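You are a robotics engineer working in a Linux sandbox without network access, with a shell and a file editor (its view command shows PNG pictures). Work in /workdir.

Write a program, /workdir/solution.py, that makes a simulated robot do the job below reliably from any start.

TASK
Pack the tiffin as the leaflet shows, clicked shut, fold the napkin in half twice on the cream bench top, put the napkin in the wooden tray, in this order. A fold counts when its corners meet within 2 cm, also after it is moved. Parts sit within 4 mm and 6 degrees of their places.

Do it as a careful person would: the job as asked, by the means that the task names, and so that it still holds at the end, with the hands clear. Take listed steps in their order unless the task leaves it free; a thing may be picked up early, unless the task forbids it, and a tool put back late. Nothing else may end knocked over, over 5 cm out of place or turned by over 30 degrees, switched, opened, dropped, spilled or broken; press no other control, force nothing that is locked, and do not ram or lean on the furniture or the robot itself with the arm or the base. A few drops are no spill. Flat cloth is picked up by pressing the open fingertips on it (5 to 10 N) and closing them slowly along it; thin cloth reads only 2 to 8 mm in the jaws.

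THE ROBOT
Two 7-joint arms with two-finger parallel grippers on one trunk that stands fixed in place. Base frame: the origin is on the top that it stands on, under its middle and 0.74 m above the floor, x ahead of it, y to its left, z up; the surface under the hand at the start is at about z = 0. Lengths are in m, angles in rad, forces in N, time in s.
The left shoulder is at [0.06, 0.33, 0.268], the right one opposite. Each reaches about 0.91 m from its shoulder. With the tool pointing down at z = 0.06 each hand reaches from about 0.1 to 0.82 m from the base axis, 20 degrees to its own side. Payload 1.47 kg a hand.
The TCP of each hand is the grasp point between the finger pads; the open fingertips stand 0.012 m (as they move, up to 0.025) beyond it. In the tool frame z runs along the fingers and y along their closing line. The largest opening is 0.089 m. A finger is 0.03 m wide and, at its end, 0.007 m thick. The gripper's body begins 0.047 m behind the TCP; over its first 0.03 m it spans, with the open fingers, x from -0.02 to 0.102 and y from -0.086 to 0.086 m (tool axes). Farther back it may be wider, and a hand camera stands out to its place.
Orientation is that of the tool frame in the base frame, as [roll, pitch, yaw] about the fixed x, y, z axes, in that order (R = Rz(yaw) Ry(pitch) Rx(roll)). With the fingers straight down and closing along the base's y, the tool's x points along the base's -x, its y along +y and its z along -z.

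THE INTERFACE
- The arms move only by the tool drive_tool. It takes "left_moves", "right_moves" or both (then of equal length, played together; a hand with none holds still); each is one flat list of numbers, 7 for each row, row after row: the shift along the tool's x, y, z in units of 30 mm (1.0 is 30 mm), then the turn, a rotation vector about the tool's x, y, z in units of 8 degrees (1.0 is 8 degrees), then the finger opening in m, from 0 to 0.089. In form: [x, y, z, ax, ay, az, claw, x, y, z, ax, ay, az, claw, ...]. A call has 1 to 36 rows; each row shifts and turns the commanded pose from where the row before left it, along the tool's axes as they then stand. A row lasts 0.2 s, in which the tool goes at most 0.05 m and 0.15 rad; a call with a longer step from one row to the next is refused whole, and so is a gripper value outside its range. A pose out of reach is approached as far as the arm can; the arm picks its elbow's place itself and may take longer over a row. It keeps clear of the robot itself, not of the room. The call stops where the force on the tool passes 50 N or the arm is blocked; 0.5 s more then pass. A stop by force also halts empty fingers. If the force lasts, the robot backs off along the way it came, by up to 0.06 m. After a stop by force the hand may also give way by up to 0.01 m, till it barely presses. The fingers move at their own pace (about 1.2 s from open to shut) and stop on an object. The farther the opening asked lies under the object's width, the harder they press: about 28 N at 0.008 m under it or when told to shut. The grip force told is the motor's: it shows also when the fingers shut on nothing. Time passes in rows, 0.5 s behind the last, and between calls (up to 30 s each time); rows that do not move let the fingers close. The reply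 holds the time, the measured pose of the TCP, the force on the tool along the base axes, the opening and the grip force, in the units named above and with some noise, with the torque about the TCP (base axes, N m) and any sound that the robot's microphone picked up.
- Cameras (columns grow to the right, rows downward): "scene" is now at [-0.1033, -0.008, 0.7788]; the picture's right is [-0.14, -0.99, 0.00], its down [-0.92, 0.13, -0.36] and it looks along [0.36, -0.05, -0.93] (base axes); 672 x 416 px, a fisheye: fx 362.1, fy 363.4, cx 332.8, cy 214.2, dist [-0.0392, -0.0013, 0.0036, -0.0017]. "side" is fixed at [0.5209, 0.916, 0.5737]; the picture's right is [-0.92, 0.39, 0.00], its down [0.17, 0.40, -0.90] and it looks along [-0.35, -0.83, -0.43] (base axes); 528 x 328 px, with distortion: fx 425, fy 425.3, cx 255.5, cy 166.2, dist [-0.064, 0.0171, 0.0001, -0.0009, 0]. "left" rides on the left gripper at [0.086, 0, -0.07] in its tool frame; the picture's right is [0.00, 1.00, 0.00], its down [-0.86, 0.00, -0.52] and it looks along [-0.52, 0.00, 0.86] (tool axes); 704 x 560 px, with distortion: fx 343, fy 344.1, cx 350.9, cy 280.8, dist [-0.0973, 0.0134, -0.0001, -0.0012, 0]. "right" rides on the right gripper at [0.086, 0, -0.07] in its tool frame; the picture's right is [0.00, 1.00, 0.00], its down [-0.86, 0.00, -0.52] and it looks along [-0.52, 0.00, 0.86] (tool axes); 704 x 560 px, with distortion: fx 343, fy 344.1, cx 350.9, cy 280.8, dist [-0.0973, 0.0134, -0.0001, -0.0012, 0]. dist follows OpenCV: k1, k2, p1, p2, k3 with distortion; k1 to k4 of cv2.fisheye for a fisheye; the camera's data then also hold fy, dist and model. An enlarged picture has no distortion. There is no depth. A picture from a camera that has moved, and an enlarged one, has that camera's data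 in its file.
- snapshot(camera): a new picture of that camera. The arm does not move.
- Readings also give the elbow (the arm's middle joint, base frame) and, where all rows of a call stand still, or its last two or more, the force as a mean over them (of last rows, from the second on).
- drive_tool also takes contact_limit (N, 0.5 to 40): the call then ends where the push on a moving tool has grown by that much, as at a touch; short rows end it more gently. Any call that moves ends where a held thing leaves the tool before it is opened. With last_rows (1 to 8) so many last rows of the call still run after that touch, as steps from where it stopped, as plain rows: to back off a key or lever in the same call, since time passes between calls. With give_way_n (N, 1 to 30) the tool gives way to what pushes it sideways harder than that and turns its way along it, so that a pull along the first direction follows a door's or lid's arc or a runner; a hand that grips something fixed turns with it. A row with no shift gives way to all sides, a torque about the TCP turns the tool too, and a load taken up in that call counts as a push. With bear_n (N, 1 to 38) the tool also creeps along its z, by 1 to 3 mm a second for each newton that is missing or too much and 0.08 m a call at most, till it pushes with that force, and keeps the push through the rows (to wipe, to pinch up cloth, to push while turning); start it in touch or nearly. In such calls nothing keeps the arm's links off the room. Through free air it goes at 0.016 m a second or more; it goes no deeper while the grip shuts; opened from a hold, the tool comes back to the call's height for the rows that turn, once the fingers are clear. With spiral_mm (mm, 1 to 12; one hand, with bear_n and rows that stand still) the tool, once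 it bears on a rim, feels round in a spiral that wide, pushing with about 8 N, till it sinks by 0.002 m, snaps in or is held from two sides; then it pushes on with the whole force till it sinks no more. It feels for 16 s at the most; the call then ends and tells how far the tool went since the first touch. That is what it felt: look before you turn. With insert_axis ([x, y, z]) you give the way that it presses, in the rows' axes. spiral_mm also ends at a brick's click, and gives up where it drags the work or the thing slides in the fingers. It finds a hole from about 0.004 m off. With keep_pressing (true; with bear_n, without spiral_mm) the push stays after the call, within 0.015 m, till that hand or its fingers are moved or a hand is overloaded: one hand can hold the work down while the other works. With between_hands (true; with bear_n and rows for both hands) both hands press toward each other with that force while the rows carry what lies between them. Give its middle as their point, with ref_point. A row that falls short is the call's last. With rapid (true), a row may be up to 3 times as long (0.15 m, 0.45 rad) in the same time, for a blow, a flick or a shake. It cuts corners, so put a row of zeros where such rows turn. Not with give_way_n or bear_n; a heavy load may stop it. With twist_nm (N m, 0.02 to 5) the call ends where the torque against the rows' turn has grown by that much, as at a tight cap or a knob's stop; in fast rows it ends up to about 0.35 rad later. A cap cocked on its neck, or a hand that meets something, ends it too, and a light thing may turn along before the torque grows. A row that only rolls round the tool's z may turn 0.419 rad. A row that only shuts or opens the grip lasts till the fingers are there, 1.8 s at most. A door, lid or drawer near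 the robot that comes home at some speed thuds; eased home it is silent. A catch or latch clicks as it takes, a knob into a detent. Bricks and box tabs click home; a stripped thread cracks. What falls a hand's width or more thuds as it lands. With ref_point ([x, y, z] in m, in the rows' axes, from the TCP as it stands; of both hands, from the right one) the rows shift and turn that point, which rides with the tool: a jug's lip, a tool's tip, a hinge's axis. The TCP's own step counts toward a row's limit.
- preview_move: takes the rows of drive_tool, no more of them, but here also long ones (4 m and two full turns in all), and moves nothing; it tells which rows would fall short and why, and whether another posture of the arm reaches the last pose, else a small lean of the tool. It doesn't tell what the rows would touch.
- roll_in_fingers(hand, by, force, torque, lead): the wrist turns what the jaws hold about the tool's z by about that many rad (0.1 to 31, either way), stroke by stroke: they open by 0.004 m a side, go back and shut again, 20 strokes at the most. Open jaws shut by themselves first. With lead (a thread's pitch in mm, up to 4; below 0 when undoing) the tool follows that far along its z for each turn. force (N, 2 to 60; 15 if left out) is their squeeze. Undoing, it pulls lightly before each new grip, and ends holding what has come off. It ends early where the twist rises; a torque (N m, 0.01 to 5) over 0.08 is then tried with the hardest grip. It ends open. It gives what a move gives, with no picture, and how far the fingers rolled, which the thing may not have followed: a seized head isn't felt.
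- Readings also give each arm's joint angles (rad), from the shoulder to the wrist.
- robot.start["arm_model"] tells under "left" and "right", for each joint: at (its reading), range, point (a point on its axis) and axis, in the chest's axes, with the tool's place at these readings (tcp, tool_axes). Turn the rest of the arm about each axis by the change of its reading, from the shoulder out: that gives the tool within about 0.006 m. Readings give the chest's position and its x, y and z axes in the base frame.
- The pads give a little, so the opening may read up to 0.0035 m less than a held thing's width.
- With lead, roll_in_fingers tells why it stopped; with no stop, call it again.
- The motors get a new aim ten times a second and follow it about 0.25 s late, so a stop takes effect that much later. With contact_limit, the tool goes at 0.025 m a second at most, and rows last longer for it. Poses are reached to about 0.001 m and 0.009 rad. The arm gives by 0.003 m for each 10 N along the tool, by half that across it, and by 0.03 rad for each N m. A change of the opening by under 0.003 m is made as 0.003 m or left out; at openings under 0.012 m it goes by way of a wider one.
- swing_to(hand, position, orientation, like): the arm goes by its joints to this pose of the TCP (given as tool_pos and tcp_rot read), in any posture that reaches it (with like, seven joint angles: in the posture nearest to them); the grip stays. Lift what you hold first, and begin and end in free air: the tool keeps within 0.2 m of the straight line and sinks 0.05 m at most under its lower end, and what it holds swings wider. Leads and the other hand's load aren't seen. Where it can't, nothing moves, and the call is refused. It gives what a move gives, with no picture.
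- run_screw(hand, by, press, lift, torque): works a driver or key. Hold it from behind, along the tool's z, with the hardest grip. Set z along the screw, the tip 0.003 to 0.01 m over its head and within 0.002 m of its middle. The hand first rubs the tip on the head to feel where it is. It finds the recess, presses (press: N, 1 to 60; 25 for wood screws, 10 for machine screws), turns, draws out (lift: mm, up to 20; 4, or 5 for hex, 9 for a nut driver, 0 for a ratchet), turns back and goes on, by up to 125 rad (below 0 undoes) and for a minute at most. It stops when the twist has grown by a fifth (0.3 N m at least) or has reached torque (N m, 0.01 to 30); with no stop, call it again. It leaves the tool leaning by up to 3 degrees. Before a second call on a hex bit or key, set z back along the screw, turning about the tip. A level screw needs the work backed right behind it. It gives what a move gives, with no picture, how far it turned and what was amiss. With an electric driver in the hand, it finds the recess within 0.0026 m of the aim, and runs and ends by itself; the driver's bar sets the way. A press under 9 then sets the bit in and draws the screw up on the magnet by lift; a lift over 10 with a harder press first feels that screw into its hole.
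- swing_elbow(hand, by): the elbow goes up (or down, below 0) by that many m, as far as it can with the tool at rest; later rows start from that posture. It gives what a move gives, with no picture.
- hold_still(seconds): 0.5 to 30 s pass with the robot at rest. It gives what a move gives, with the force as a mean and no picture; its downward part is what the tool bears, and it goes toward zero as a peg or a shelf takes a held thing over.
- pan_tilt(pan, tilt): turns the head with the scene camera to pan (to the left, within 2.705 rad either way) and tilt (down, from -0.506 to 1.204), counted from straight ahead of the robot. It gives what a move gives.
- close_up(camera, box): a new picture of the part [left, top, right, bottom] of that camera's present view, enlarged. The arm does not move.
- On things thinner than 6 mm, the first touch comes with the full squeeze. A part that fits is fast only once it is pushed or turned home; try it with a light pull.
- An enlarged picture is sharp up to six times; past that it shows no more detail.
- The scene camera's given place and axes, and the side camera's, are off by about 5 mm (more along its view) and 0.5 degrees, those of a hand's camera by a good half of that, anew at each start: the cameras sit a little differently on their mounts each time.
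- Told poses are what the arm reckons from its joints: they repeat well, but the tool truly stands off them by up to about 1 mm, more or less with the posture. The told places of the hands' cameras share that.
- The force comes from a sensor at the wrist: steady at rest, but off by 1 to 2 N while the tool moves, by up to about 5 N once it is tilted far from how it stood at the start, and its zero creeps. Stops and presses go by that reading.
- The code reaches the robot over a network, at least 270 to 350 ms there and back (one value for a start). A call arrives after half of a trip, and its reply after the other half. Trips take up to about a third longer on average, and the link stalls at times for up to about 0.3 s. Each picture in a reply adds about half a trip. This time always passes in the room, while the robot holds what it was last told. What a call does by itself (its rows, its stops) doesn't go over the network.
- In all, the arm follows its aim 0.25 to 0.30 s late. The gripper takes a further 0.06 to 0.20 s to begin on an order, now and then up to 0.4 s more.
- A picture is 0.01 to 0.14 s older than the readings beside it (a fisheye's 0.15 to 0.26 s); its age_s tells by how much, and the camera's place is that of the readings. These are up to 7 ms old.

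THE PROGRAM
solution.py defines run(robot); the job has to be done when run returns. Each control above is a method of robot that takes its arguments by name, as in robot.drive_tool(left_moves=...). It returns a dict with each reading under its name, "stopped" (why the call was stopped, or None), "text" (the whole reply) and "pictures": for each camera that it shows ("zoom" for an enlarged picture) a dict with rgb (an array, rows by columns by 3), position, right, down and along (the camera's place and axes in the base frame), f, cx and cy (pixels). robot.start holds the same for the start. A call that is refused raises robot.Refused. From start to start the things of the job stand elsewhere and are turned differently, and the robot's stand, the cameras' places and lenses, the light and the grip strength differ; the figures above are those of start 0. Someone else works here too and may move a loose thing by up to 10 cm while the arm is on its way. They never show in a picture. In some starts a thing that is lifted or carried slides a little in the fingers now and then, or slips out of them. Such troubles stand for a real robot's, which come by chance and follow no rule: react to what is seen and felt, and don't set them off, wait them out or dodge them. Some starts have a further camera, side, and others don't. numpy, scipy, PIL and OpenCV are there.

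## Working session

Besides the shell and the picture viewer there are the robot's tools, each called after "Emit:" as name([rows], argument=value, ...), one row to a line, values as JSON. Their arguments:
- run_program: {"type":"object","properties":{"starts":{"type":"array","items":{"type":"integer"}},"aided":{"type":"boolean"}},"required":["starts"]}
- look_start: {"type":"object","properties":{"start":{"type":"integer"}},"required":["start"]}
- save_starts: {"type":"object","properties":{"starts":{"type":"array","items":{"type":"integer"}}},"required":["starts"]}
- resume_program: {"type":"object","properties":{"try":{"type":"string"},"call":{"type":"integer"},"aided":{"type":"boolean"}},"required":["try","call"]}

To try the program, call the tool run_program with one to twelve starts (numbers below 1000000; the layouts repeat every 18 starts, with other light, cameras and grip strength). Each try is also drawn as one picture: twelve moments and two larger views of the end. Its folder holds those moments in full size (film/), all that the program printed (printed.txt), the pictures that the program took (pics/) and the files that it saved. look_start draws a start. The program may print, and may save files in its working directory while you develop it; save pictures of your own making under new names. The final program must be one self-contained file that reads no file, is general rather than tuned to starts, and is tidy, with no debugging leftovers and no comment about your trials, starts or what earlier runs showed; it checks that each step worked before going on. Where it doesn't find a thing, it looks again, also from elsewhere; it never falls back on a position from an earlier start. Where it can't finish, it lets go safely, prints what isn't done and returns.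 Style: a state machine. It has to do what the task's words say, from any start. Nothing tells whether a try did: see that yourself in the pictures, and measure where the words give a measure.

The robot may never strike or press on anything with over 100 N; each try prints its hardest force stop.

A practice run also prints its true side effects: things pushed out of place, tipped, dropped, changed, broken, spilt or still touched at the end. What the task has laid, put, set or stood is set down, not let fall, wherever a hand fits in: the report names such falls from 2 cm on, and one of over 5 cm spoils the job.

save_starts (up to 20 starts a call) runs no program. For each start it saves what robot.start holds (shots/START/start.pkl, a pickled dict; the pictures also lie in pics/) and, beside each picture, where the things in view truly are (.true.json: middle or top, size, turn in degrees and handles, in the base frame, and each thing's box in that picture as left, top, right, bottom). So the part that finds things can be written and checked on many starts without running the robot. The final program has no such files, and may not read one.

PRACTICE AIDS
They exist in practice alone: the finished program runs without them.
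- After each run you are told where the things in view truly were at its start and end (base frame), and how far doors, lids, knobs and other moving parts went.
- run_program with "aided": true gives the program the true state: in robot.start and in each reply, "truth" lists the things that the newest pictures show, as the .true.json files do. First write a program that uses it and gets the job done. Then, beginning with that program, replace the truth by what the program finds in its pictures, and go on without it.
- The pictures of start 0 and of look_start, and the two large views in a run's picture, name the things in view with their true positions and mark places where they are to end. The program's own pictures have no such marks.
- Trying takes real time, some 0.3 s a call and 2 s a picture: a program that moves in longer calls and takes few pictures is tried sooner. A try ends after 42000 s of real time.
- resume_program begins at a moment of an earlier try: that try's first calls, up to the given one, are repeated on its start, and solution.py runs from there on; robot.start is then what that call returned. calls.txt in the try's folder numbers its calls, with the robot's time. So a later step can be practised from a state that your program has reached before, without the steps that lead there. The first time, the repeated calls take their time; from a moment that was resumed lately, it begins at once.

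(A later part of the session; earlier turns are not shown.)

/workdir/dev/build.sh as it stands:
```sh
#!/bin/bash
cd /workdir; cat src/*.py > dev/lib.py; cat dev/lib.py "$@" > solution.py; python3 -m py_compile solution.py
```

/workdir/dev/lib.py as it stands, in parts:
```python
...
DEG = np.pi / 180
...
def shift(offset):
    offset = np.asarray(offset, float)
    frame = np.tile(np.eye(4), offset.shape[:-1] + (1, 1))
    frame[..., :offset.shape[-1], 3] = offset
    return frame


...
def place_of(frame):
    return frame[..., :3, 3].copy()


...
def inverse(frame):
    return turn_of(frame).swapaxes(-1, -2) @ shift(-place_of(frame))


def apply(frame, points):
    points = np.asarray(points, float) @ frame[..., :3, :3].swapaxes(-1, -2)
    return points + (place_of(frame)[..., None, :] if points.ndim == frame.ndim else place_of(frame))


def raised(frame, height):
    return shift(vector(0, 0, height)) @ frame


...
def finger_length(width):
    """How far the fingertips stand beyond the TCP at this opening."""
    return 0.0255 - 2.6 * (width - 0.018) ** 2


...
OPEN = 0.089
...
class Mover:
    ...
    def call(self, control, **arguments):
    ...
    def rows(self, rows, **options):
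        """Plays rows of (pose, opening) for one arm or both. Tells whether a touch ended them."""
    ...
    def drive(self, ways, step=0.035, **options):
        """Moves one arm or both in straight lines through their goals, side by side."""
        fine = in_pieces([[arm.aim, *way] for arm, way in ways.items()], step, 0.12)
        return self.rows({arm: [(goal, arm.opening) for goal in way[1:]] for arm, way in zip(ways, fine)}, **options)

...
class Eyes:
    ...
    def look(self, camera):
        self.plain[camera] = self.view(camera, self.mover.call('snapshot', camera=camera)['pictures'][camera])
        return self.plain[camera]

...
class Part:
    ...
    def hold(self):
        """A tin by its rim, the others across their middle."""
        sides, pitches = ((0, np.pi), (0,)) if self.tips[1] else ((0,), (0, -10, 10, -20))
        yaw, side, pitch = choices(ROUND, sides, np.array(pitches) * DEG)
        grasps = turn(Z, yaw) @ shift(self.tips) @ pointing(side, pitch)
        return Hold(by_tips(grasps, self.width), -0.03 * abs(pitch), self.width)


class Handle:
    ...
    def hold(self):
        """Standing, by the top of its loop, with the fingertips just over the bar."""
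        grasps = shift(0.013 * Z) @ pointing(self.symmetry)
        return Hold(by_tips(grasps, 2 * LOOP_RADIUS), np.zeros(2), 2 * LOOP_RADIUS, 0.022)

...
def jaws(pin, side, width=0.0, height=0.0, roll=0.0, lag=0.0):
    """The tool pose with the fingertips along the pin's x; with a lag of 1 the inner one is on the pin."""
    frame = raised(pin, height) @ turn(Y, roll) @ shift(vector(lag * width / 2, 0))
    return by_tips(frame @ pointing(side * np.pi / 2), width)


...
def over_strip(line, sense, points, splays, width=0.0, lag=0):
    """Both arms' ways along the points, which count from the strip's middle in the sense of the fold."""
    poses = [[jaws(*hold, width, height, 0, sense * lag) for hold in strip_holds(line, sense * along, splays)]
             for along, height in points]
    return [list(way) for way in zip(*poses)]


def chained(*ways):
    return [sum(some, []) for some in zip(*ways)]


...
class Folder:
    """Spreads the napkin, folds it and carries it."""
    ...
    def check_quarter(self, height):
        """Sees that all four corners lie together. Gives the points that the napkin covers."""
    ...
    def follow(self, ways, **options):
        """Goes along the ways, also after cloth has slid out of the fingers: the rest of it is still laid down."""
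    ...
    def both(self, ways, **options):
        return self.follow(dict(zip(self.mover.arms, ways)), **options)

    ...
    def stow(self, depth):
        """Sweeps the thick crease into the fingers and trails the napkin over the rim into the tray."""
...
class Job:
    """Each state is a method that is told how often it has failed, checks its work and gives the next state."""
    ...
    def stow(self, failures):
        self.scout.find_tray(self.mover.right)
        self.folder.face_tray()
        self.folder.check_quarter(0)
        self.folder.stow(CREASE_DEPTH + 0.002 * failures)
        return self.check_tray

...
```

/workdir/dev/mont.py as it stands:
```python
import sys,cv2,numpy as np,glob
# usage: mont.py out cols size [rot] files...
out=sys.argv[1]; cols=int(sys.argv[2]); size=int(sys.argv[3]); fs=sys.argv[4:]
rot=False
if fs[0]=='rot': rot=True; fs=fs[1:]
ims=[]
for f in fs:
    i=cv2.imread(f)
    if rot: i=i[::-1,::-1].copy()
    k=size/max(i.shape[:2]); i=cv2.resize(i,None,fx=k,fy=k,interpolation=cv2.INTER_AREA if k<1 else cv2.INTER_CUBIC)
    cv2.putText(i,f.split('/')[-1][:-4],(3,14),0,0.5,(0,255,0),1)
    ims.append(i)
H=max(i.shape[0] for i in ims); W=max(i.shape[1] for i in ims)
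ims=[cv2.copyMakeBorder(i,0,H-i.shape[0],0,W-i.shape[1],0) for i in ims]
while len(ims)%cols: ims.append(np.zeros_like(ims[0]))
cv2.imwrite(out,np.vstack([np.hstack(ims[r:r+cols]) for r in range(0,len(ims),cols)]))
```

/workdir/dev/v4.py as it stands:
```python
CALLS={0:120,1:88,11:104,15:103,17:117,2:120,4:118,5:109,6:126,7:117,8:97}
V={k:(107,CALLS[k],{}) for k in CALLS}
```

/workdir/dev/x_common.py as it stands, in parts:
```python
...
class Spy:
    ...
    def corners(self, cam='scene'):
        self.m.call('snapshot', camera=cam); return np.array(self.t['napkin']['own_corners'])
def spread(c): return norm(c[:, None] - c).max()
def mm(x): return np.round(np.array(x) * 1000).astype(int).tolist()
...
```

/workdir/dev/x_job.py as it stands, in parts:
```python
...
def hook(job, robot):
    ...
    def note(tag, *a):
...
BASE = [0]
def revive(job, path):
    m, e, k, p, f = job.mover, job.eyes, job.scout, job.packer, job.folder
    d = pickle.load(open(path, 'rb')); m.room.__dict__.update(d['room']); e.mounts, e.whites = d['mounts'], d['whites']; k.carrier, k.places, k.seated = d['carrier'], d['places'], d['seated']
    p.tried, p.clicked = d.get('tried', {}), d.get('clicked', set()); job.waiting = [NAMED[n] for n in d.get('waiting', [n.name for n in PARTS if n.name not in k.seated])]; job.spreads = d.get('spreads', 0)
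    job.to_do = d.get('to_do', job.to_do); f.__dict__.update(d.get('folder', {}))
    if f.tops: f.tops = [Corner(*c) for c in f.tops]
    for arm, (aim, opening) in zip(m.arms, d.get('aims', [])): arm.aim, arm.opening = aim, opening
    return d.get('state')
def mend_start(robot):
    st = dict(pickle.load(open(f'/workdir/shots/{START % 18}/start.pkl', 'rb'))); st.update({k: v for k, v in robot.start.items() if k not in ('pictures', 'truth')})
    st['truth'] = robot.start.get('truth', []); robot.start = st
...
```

```bash
cd /workdir && cat runs/113_start1/log.txt && ls runs/113_start1 runs/113_start1/pics | head -60
```

```text
0 STATE second_fold call 90
0 site 1 [0.2 0.2] [14, -1000, 8, -1000]
266 sight 0.78 [2, -5]
266 sight 0.87 [0, 0]
279 w [0.0028, 0.0037]
282 sight 0.9 [-3, 1]
292 laid
306 stroked
320 stroked
329 quarter [153, 150] beyond [3, 0] top [150, 150] 0.82 true [[-74,-69,12],[-76,-70,1],[-81,-76,2],[-79,-74,3]] 14
329 STATE slide call 126
333 refit tray [1, 2, 0] 0.95
333 slide left [107, -215, -1] -83
364 STATE stow call 138
371 quarter [153, 152] beyond [6, 0] top [147, 152] 0.83 true [[-72,-71,11],[-74,-72,1],[-79,-78,2],[-76,-75,3]] 13
371 stow right -1 0.15 0.0
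387 w [0.0028]
387 mid
394 end
401 quarter [156, 153] beyond [14, -2] top [142, 153] 0.68 true [[-65,-77,17],[-77,-70,6],[-80,-76,7],[-79,-74,8]] 18
401 in tray 86
runs/113_start1:
calls.txt
film
film.png
log.txt
pics
printed.txt
solution.py
st_126.pkl
st_138.pkl
st_90.pkl

runs/113_start1/pics:
115_scene.json
115_scene.png
116_left.json
116_left.png
117_right.json
117_right.png
118_scene.json
118_scene.png
119_scene.json
119_scene.png
120_scene.json
120_scene.png
125_zoom.json
125_zoom.png
126_zoom.json
126_zoom.png
133_zoom.json
133_zoom.png
138_scene.json
138_scene.png
144_scene.json
144_scene.png
155_zoom.json
155_zoom.png
156_scene.json
156_scene.png
158_zoom.json
158_zoom.png
174_zoom.json
174_zoom.png
175_scene.json
175_scene.png
182_scene.json
182_scene.png
188_zoom.json
188_zoom.png
189_scene.json
189_scene.png
```

View /workdir/runs/113_start1/film.png

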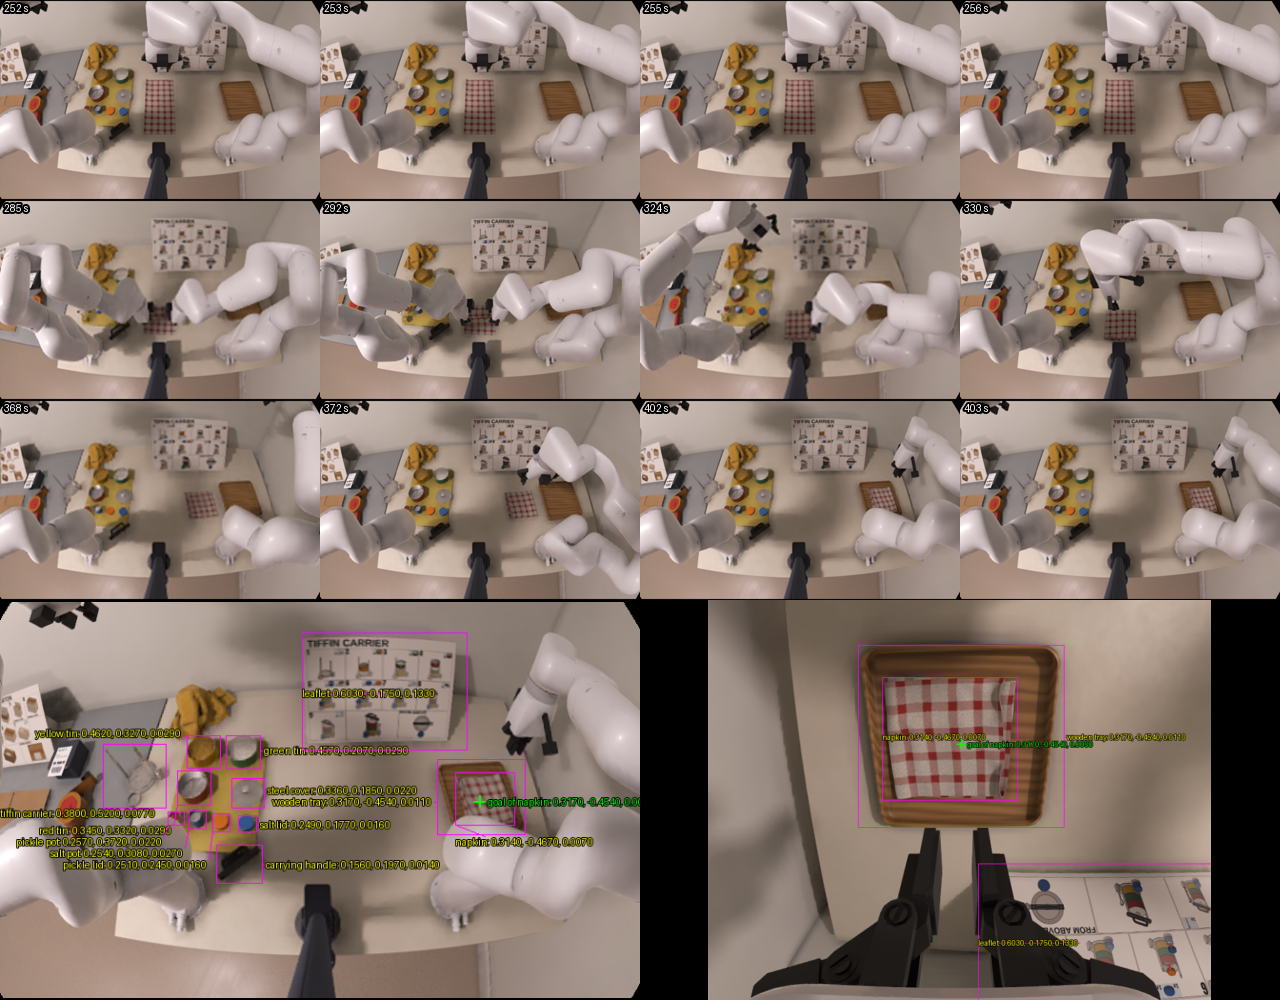

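```bash
cd /workdir && python3 dev/mont.py v/m113.png 3 520 runs/113_start1/pics/155_zoom.png runs/113_start1/pics/174_zoom.png runs/113_start1/pics/188_zoom.png; cat runs/113_start1/calls.txt | tail -30 | cut -c1-160
```

```text
128 333.0 s close_up
129 340.5 s swing_to
130 342.4 s drive_tool
131 345.4 s swing_to
132 348.4 s swing_to
133 350.4 s drive_tool
134 353.3 s drive_tool
135 355.6 s drive_tool
136 357.9 s drive_tool
137 362.7 s drive_tool
138 364.2 s drive_tool
139 366.1 s swing_to
140 368.3 s swing_to
141 370.6 s swing_to
142 370.9 s close_up
143 371.6 s snapshot
144 374.3 s drive_tool
145 377.9 s swing_to
146 380.0 s drive_tool
147 382.4 s drive_tool
148 385.9 s drive_tool
149 387.4 s drive_tool
150 387.7 s snapshot
151 393.9 s drive_tool
152 396.2 s drive_tool
153 398.1 s drive_tool
154 399.6 s drive_tool
155 401.2 s swing_to
156 401.6 s close_up
157 402.2 s snapshot
```

View /workdir/v/m113.png

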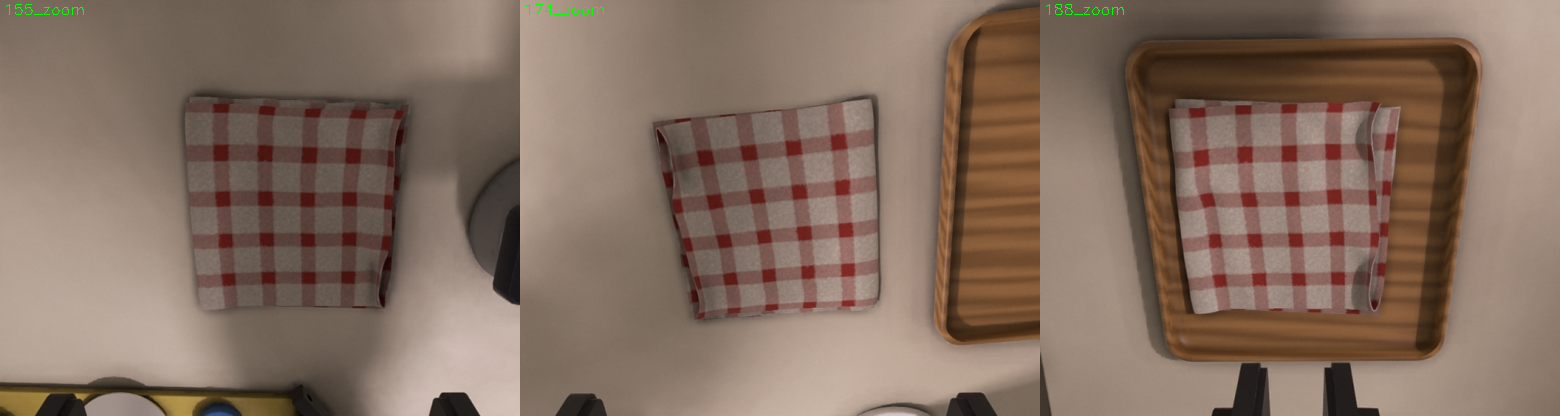

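```bash
cd /workdir
cat > dev/v5.py <<'E'
TRAY=False
def shot(job, s, tag):
    f = job.folder; r = job.mover.call('close_up', camera='right', box=[170, 190, 530, 470]); cv2.imwrite(f'z{len(SHOTS):02d}_{tag}.png', r['pictures']['zoom']['rgb'][..., ::-1]); SHOTS.append(tag)
SHOTS = []
def stroke(self, line, along):
    mover, widths = self.mover, [0, 0.012, *np.linspace(0.012, OPEN, 20), OPEN]
    steps = chained(*[over_strip(line, self.sense, [(along, 0)], self.splays, width, -1) for width in widths])
    mover.rows({arm: [(arm.aim, 0)] * 2 for arm in mover.arms})
    self.both(over_strip(line, self.sense, [(along, 0.035), (along, 0.009)], self.splays), step=0.015)
    mover.rows({arm: [(arm.aim, 0)] * 8 for arm in mover.arms}, bear_n=4, keep_pressing=True); shot(J[0], 0, 'down')
    last = 0
    for part in (range(0, 9), range(9, 13), range(13, 16), range(16, 19), range(19, 23)):
        mover.rows({arm: [(shift(place_of(way[i] - way[last])) @ arm.aim, widths[i]) for i in part] for arm, way in zip(mover.arms, steps)}, bear_n=4, keep_pressing=True)
        last = part[-1]; shot(J[0], 0, f'w{widths[last] * 1000:.0f}'); self.note('at', mover.right.force, mm(apply(inverse(line), apply(mover.right.pose, finger_length(mover.right.width) * Z))), mm(apply(inverse(line), S[0].corners())))
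    self.both([[raised(arm.aim, 0.03)] for arm in mover.arms], step=0.015); shot(J[0], 0, 'up')
    self.note('stroked')
Folder.stroke = stroke
J, S = [], []
plain_notes = layer_notes
def layer_notes(job, s): J.append(job); S.append(s); plain_notes(job, s)
E
dev/build.sh dev/x_common.py dev/x_job.py dev/e_u.py dev/v4.py dev/v5.py && python3 -c "import solution"
```

```text
(no output)
```

Emit:
resume_program(try="107_start1", call=88, aided=true)

```text
start 1: the program ran to its end; ended at 349 s after 70 calls; force stops 0; side effects: none; picture: runs/114_start1/film.png
truly, at the start (base frame, m): tiffin carrier middle [0.271, 0.029, 0.077], turned -91.0 degrees; yellow tin middle [0.462, 0.327, 0.029], turned -92.0 degrees; green tin middle [0.457, 0.207, 0.029], turned -92.0 degrees; red tin middle [0.345, 0.332, 0.029], turned -92.0 degrees; pickle pot middle [0.257, 0.372, 0.022], turned -92.0 degrees; steel cover middle [0.336, 0.185, 0.022], turned 90.0 degrees; tiffin spoon middle [0.206, 0.372, 0.066], turned -92.0 degrees; salt pot middle [0.254, 0.308, 0.027], turned -92.0 degrees; pickle lid middle [0.251, 0.245, 0.016], turned 88.0 degrees; carrying handle middle [0.156, 0.197, 0.014], turned 128.0 degrees; salt lid middle [0.249, 0.177, 0.016], turned 88.0 degrees; napkin middle [0.356, -0.18, 0.014], its own corners [[0.338, -0.231, 0.001], [0.256, -0.178, 0.03], [0.315, -0.033, 0.001], [0.505, -0.216, 0.003]], 41% lying open; cream bench top top [0.332, -0.075, 0.0], turned 90.0 degrees; napkin tray top [0.317, -0.454, 0.005], turned -84.0 degrees; leaflet middle [0.603, -0.175, 0.133], turned -87.0 degrees; yellow chopping board middle [0.345, 0.272, 0.023], turned -92.0 degrees
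truly, at the end (base frame, m): tiffin carrier middle [0.38, 0.52, 0.077], turned -91.0 degrees; yellow tin middle [0.462, 0.327, 0.029], turned -92.0 degrees; green tin middle [0.457, 0.207, 0.029], turned -92.0 degrees; red tin middle [0.345, 0.332, 0.029], turned -92.0 degrees; pickle pot middle [0.257, 0.372, 0.022], turned -92.0 degrees; steel cover middle [0.336, 0.185, 0.022], turned 90.0 degrees; tiffin spoon middle [0.206, 0.372, 0.066], turned -92.0 degrees; salt pot middle [0.254, 0.308, 0.027], turned -92.0 degrees; pickle lid middle [0.251, 0.245, 0.016], turned 88.0 degrees; carrying handle middle [0.156, 0.197, 0.014], turned 128.0 degrees; salt lid middle [0.249, 0.177, 0.016], turned 88.0 degrees; napkin middle [0.179, -0.011, 0.003], its own corners [[0.115, -0.079, 0.015], [0.11, -0.08, 0.001], [0.104, -0.085, 0.002], [0.105, -0.078, 0.008]], 25% lying open; cream bench top top [0.332, -0.075, 0.0], turned 90.0 degrees; napkin tray top [0.317, -0.454, 0.005], turned -84.0 degrees; yellow chopping board middle [0.345, 0.272, 0.023], turned -92.0 degrees
S [[-5,-4],[-6,-5]] | w [28, 37] lx[-97, -91, -5] | sx[-31, -2, -5] | qx[-11, -1, -6]y[-6, -7, -5] z[14, 7] =18 |
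```

```bash
cd /workdir && grep " at " runs/114_start1/log.txt | cut -c1-200; python3 dev/mont.py v/m114.png 5 330 runs/114_start1/z*.png
```

```text
300 at [0.4 0.5 4.1] [54, 54, 5] [[80, 68, 3], [157, 71, 1], [162, 76, 2], [82, 71, 13]]
303 at [0.6 1.1 3.7] [62, 55, 6] [[97, 69, 3], [157, 71, 1], [163, 76, 2], [97, 71, 10]]
306 at [0.2 0.6 2.8] [68, 55, 6] [[109, 67, 3], [158, 70, 1], [164, 75, 2], [109, 71, 10]]
308 at [0.5 0.5 4.1] [75, 54, 6] [[122, 68, 3], [159, 69, 1], [164, 74, 2], [122, 69, 15]]
311 at [-0.1  1.1  1.1] [81, 55, 6] [[133, 65, 3], [159, 69, 1], [164, 74, 1], [159, 66, 13]]
325 at [0.2 0.7 4. ] [87, 52, 5] [[146, 71, 16], [162, 72, 1], [168, 77, 2], [166, 70, 10]]
327 at [0.5 0.9 4.4] [95, 52, 6] [[145, 72, 19], [162, 74, 1], [168, 79, 2], [166, 72, 9]]
330 at [0.2 0.6 3.4] [101, 53, 6] [[146, 69, 16], [163, 74, 1], [169, 79, 2], [168, 72, 9]]
333 at [-0.2  0.9  1.1] [108, 53, 7] [[161, 65, 14], [167, 72, 0], [173, 77, 2], [172, 70, 7]]
336 at [-0.6  0.   4.8] [113, 53, 6] [[173, 67, 11], [174, 74, 0], [180, 79, 2], [179, 72, 7]]
```

View /workdir/v/m114.png

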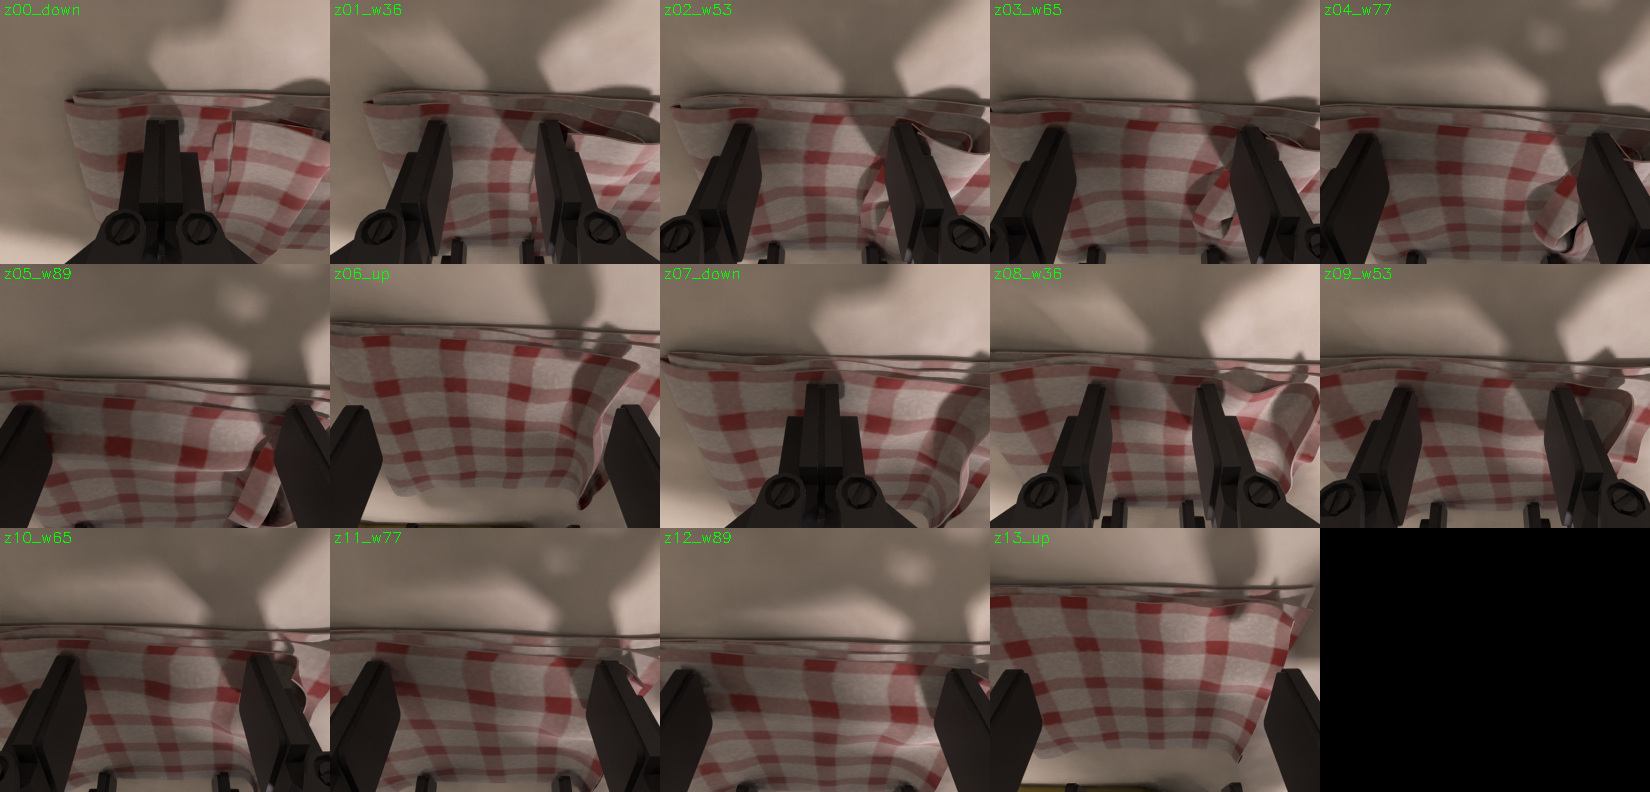

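```bash
cd /workdir && cat > dev/e_p.py <<'E'
# resume at the stow of run 113: probe the crease pinch
def probe_pinch(job, s, st):
    f = job.folder; mover = job.mover; shots = []
    def tell(tag, arm):
        c = apply(inverse(st['q']), s.corners())[[0, 3, 2, 1]]; c0 = st.setdefault('c0', c); d = (c - c0)[:, 0]
        print(f'{tag}:{mm(arm.width)} {mm(-d)}'.replace(', ', ','), end='; ')
        if SHOOT: r = mover.call('close_up', camera=arm.name, box=[260, 230, 440, 370]); cv2.imwrite(f'z{len(shots):02d}_{tag}.png', r['pictures']['zoom']['rgb'][..., ::-1]); shots.append(tag)
    def pinch(holds, width, roll=0.0, lag=0.0):
        (arm, hold), = holds.items(); roll = ROLL * DEG
        mover.drive({arm: [jaws(*hold, width, height, roll, lag) for height in (0.03, 0.007)]}, step=0.018); tell('a', arm)
        mover.rows({arm: [(arm.aim, width)] * 8}, bear_n=FORCE, keep_pressing=True); tell('p', arm); last = width
        for part in PARTS_W:
            with suppress(Slipped): mover.rows({arm: [(shift(LAG * (w - last) / 2 * hold[0][:3, 0]) @ arm.aim, w) for w in part]}, bear_n=FORCE, keep_pressing=True)
            last = part[-1]; tell('c', arm)
        f.follow({arm: [jaws(*hold, 0, 0.008)] * 3}); tell('l', arm); f.note('w', [arm.width])
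    f.pinch = pinch
ROLL, FORCE, LAG, SHOOT, DEPTH = 2, 8, 1, True, 0.017
PARTS_W = [(.031, .027, .023, .019), (.016,), (.012,), (0, 0, 0)]
def run(robot):
    try:
        mend_start(robot); job = Job(robot); BASE[0] = 138; s = hook(job, robot); f = job.folder
        revive(job, '/workdir/runs/113_start1/st_138.pkl'); job.eyes.look('left'); job.eyes.look('right')
        f.check_quarter(0); st = {'q': f.quarter}; c = apply(inverse(f.quarter), s.corners()); print(str(mm(c)).replace(' ', ''))
        if PROBE: probe_pinch(job, s, st)
        old = f.note
        def note(tag, *a):
            old(tag, *a)
            if tag == 'w': print('w', a[0], end=' ')
        f.note = note; f.stow(DEPTH); c = apply(inverse(f.quarter), s.corners())[[0, 3, 2, 1]]; print('\n', str(mm((c - c[2]) * [-1, -1, 1])).replace(' ', ''), mm(spread(c)))
    except Exception: print(traceback.format_exc()[-400:].replace('^', '').replace('~', ''))
PROBE = True
E
dev/build.sh dev/x_common.py dev/x_job.py dev/e_p.py && python3 -c "import solution"
```

```text
(no output)
```

Emit:
resume_program(try="113_start1", call=138, aided=true)

```text
start 1: the program ran to its end; ended at 412 s after 36 calls; force stops 0; side effects: none; picture: runs/115_start1/film.png
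truly, at the start (base frame, m): tiffin carrier middle [0.271, 0.029, 0.077], turned -91.0 degrees; yellow tin middle [0.462, 0.327, 0.029], turned -92.0 degrees; green tin middle [0.457, 0.207, 0.029], turned -92.0 degrees; red tin middle [0.345, 0.332, 0.029], turned -92.0 degrees; pickle pot middle [0.257, 0.372, 0.022], turned -92.0 degrees; steel cover middle [0.336, 0.185, 0.022], turned 90.0 degrees; tiffin spoon middle [0.206, 0.372, 0.066], turned -92.0 degrees; salt pot middle [0.254, 0.308, 0.027], turned -92.0 degrees; pickle lid middle [0.251, 0.245, 0.016], turned 88.0 degrees; carrying handle middle [0.156, 0.197, 0.014], turned 128.0 degrees; salt lid middle [0.249, 0.177, 0.016], turned 88.0 degrees; napkin middle [0.356, -0.18, 0.014], its own corners [[0.338, -0.231, 0.001], [0.256, -0.178, 0.03], [0.315, -0.033, 0.001], [0.505, -0.216, 0.003]], 41% lying open; cream bench top top [0.332, -0.075, 0.0], turned 90.0 degrees; napkin tray top [0.317, -0.454, 0.005], turned -84.0 degrees; leaflet middle [0.603, -0.175, 0.133], turned -87.0 degrees; yellow chopping board middle [0.345, 0.272, 0.023], turned -92.0 degrees
truly, at the end (base frame, m): tiffin carrier middle [0.38, 0.52, 0.077], turned -91.0 degrees; yellow tin middle [0.462, 0.327, 0.029], turned -92.0 degrees; green tin middle [0.457, 0.207, 0.029], turned -92.0 degrees; red tin middle [0.345, 0.332, 0.029], turned -92.0 degrees; pickle pot middle [0.257, 0.372, 0.022], turned -92.0 degrees; steel cover middle [0.336, 0.185, 0.022], turned 90.0 degrees; tiffin spoon middle [0.206, 0.372, 0.066], turned -92.0 degrees; salt pot middle [0.254, 0.308, 0.027], turned -92.0 degrees; pickle lid middle [0.251, 0.245, 0.016], turned 88.0 degrees; carrying handle middle [0.156, 0.197, 0.014],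 turned 128.0 degrees; salt lid middle [0.249, 0.177, 0.016], turned 88.0 degrees; napkin middle [0.292, -0.213, 0.002], its own corners [[0.218, -0.15, 0.011], [0.217, -0.148, 0.001], [0.211, -0.144, 0.002], [0.213, -0.146, 0.003]], 26% lying open; cream bench top top [0.332, -0.075, 0.0], turned 90.0 degrees; napkin tray top [0.317, -0.454, 0.005], turned -84.0 degrees; wooden tray middle [0.317, -0.454, 0.011], turned -84.0 degrees
[[-70,-72,11],[-72,-74,1],[-76,-80,2],[-74,-77,3]]
a:35 [0,0,0,0]; p:36 [-1,-1,-2,-1]; c:20 [-4,-3,-4,-4]; c:16 [-3,-3,-4,-4]; c:10 [-3,-3,-4,-3]; c:2 [3,3,3,3]; l:1 [5,5,5,5]; w [0.0007] 
 [[-7,-6,9],[-2,-2,1],[0,0,0],[-5,-6,-1]] 13
```

```bash
cd /workdir; python3 dev/mont.py v/m115.png 4 400 runs/115_start1/z*.png
```

```text
(no output)
```

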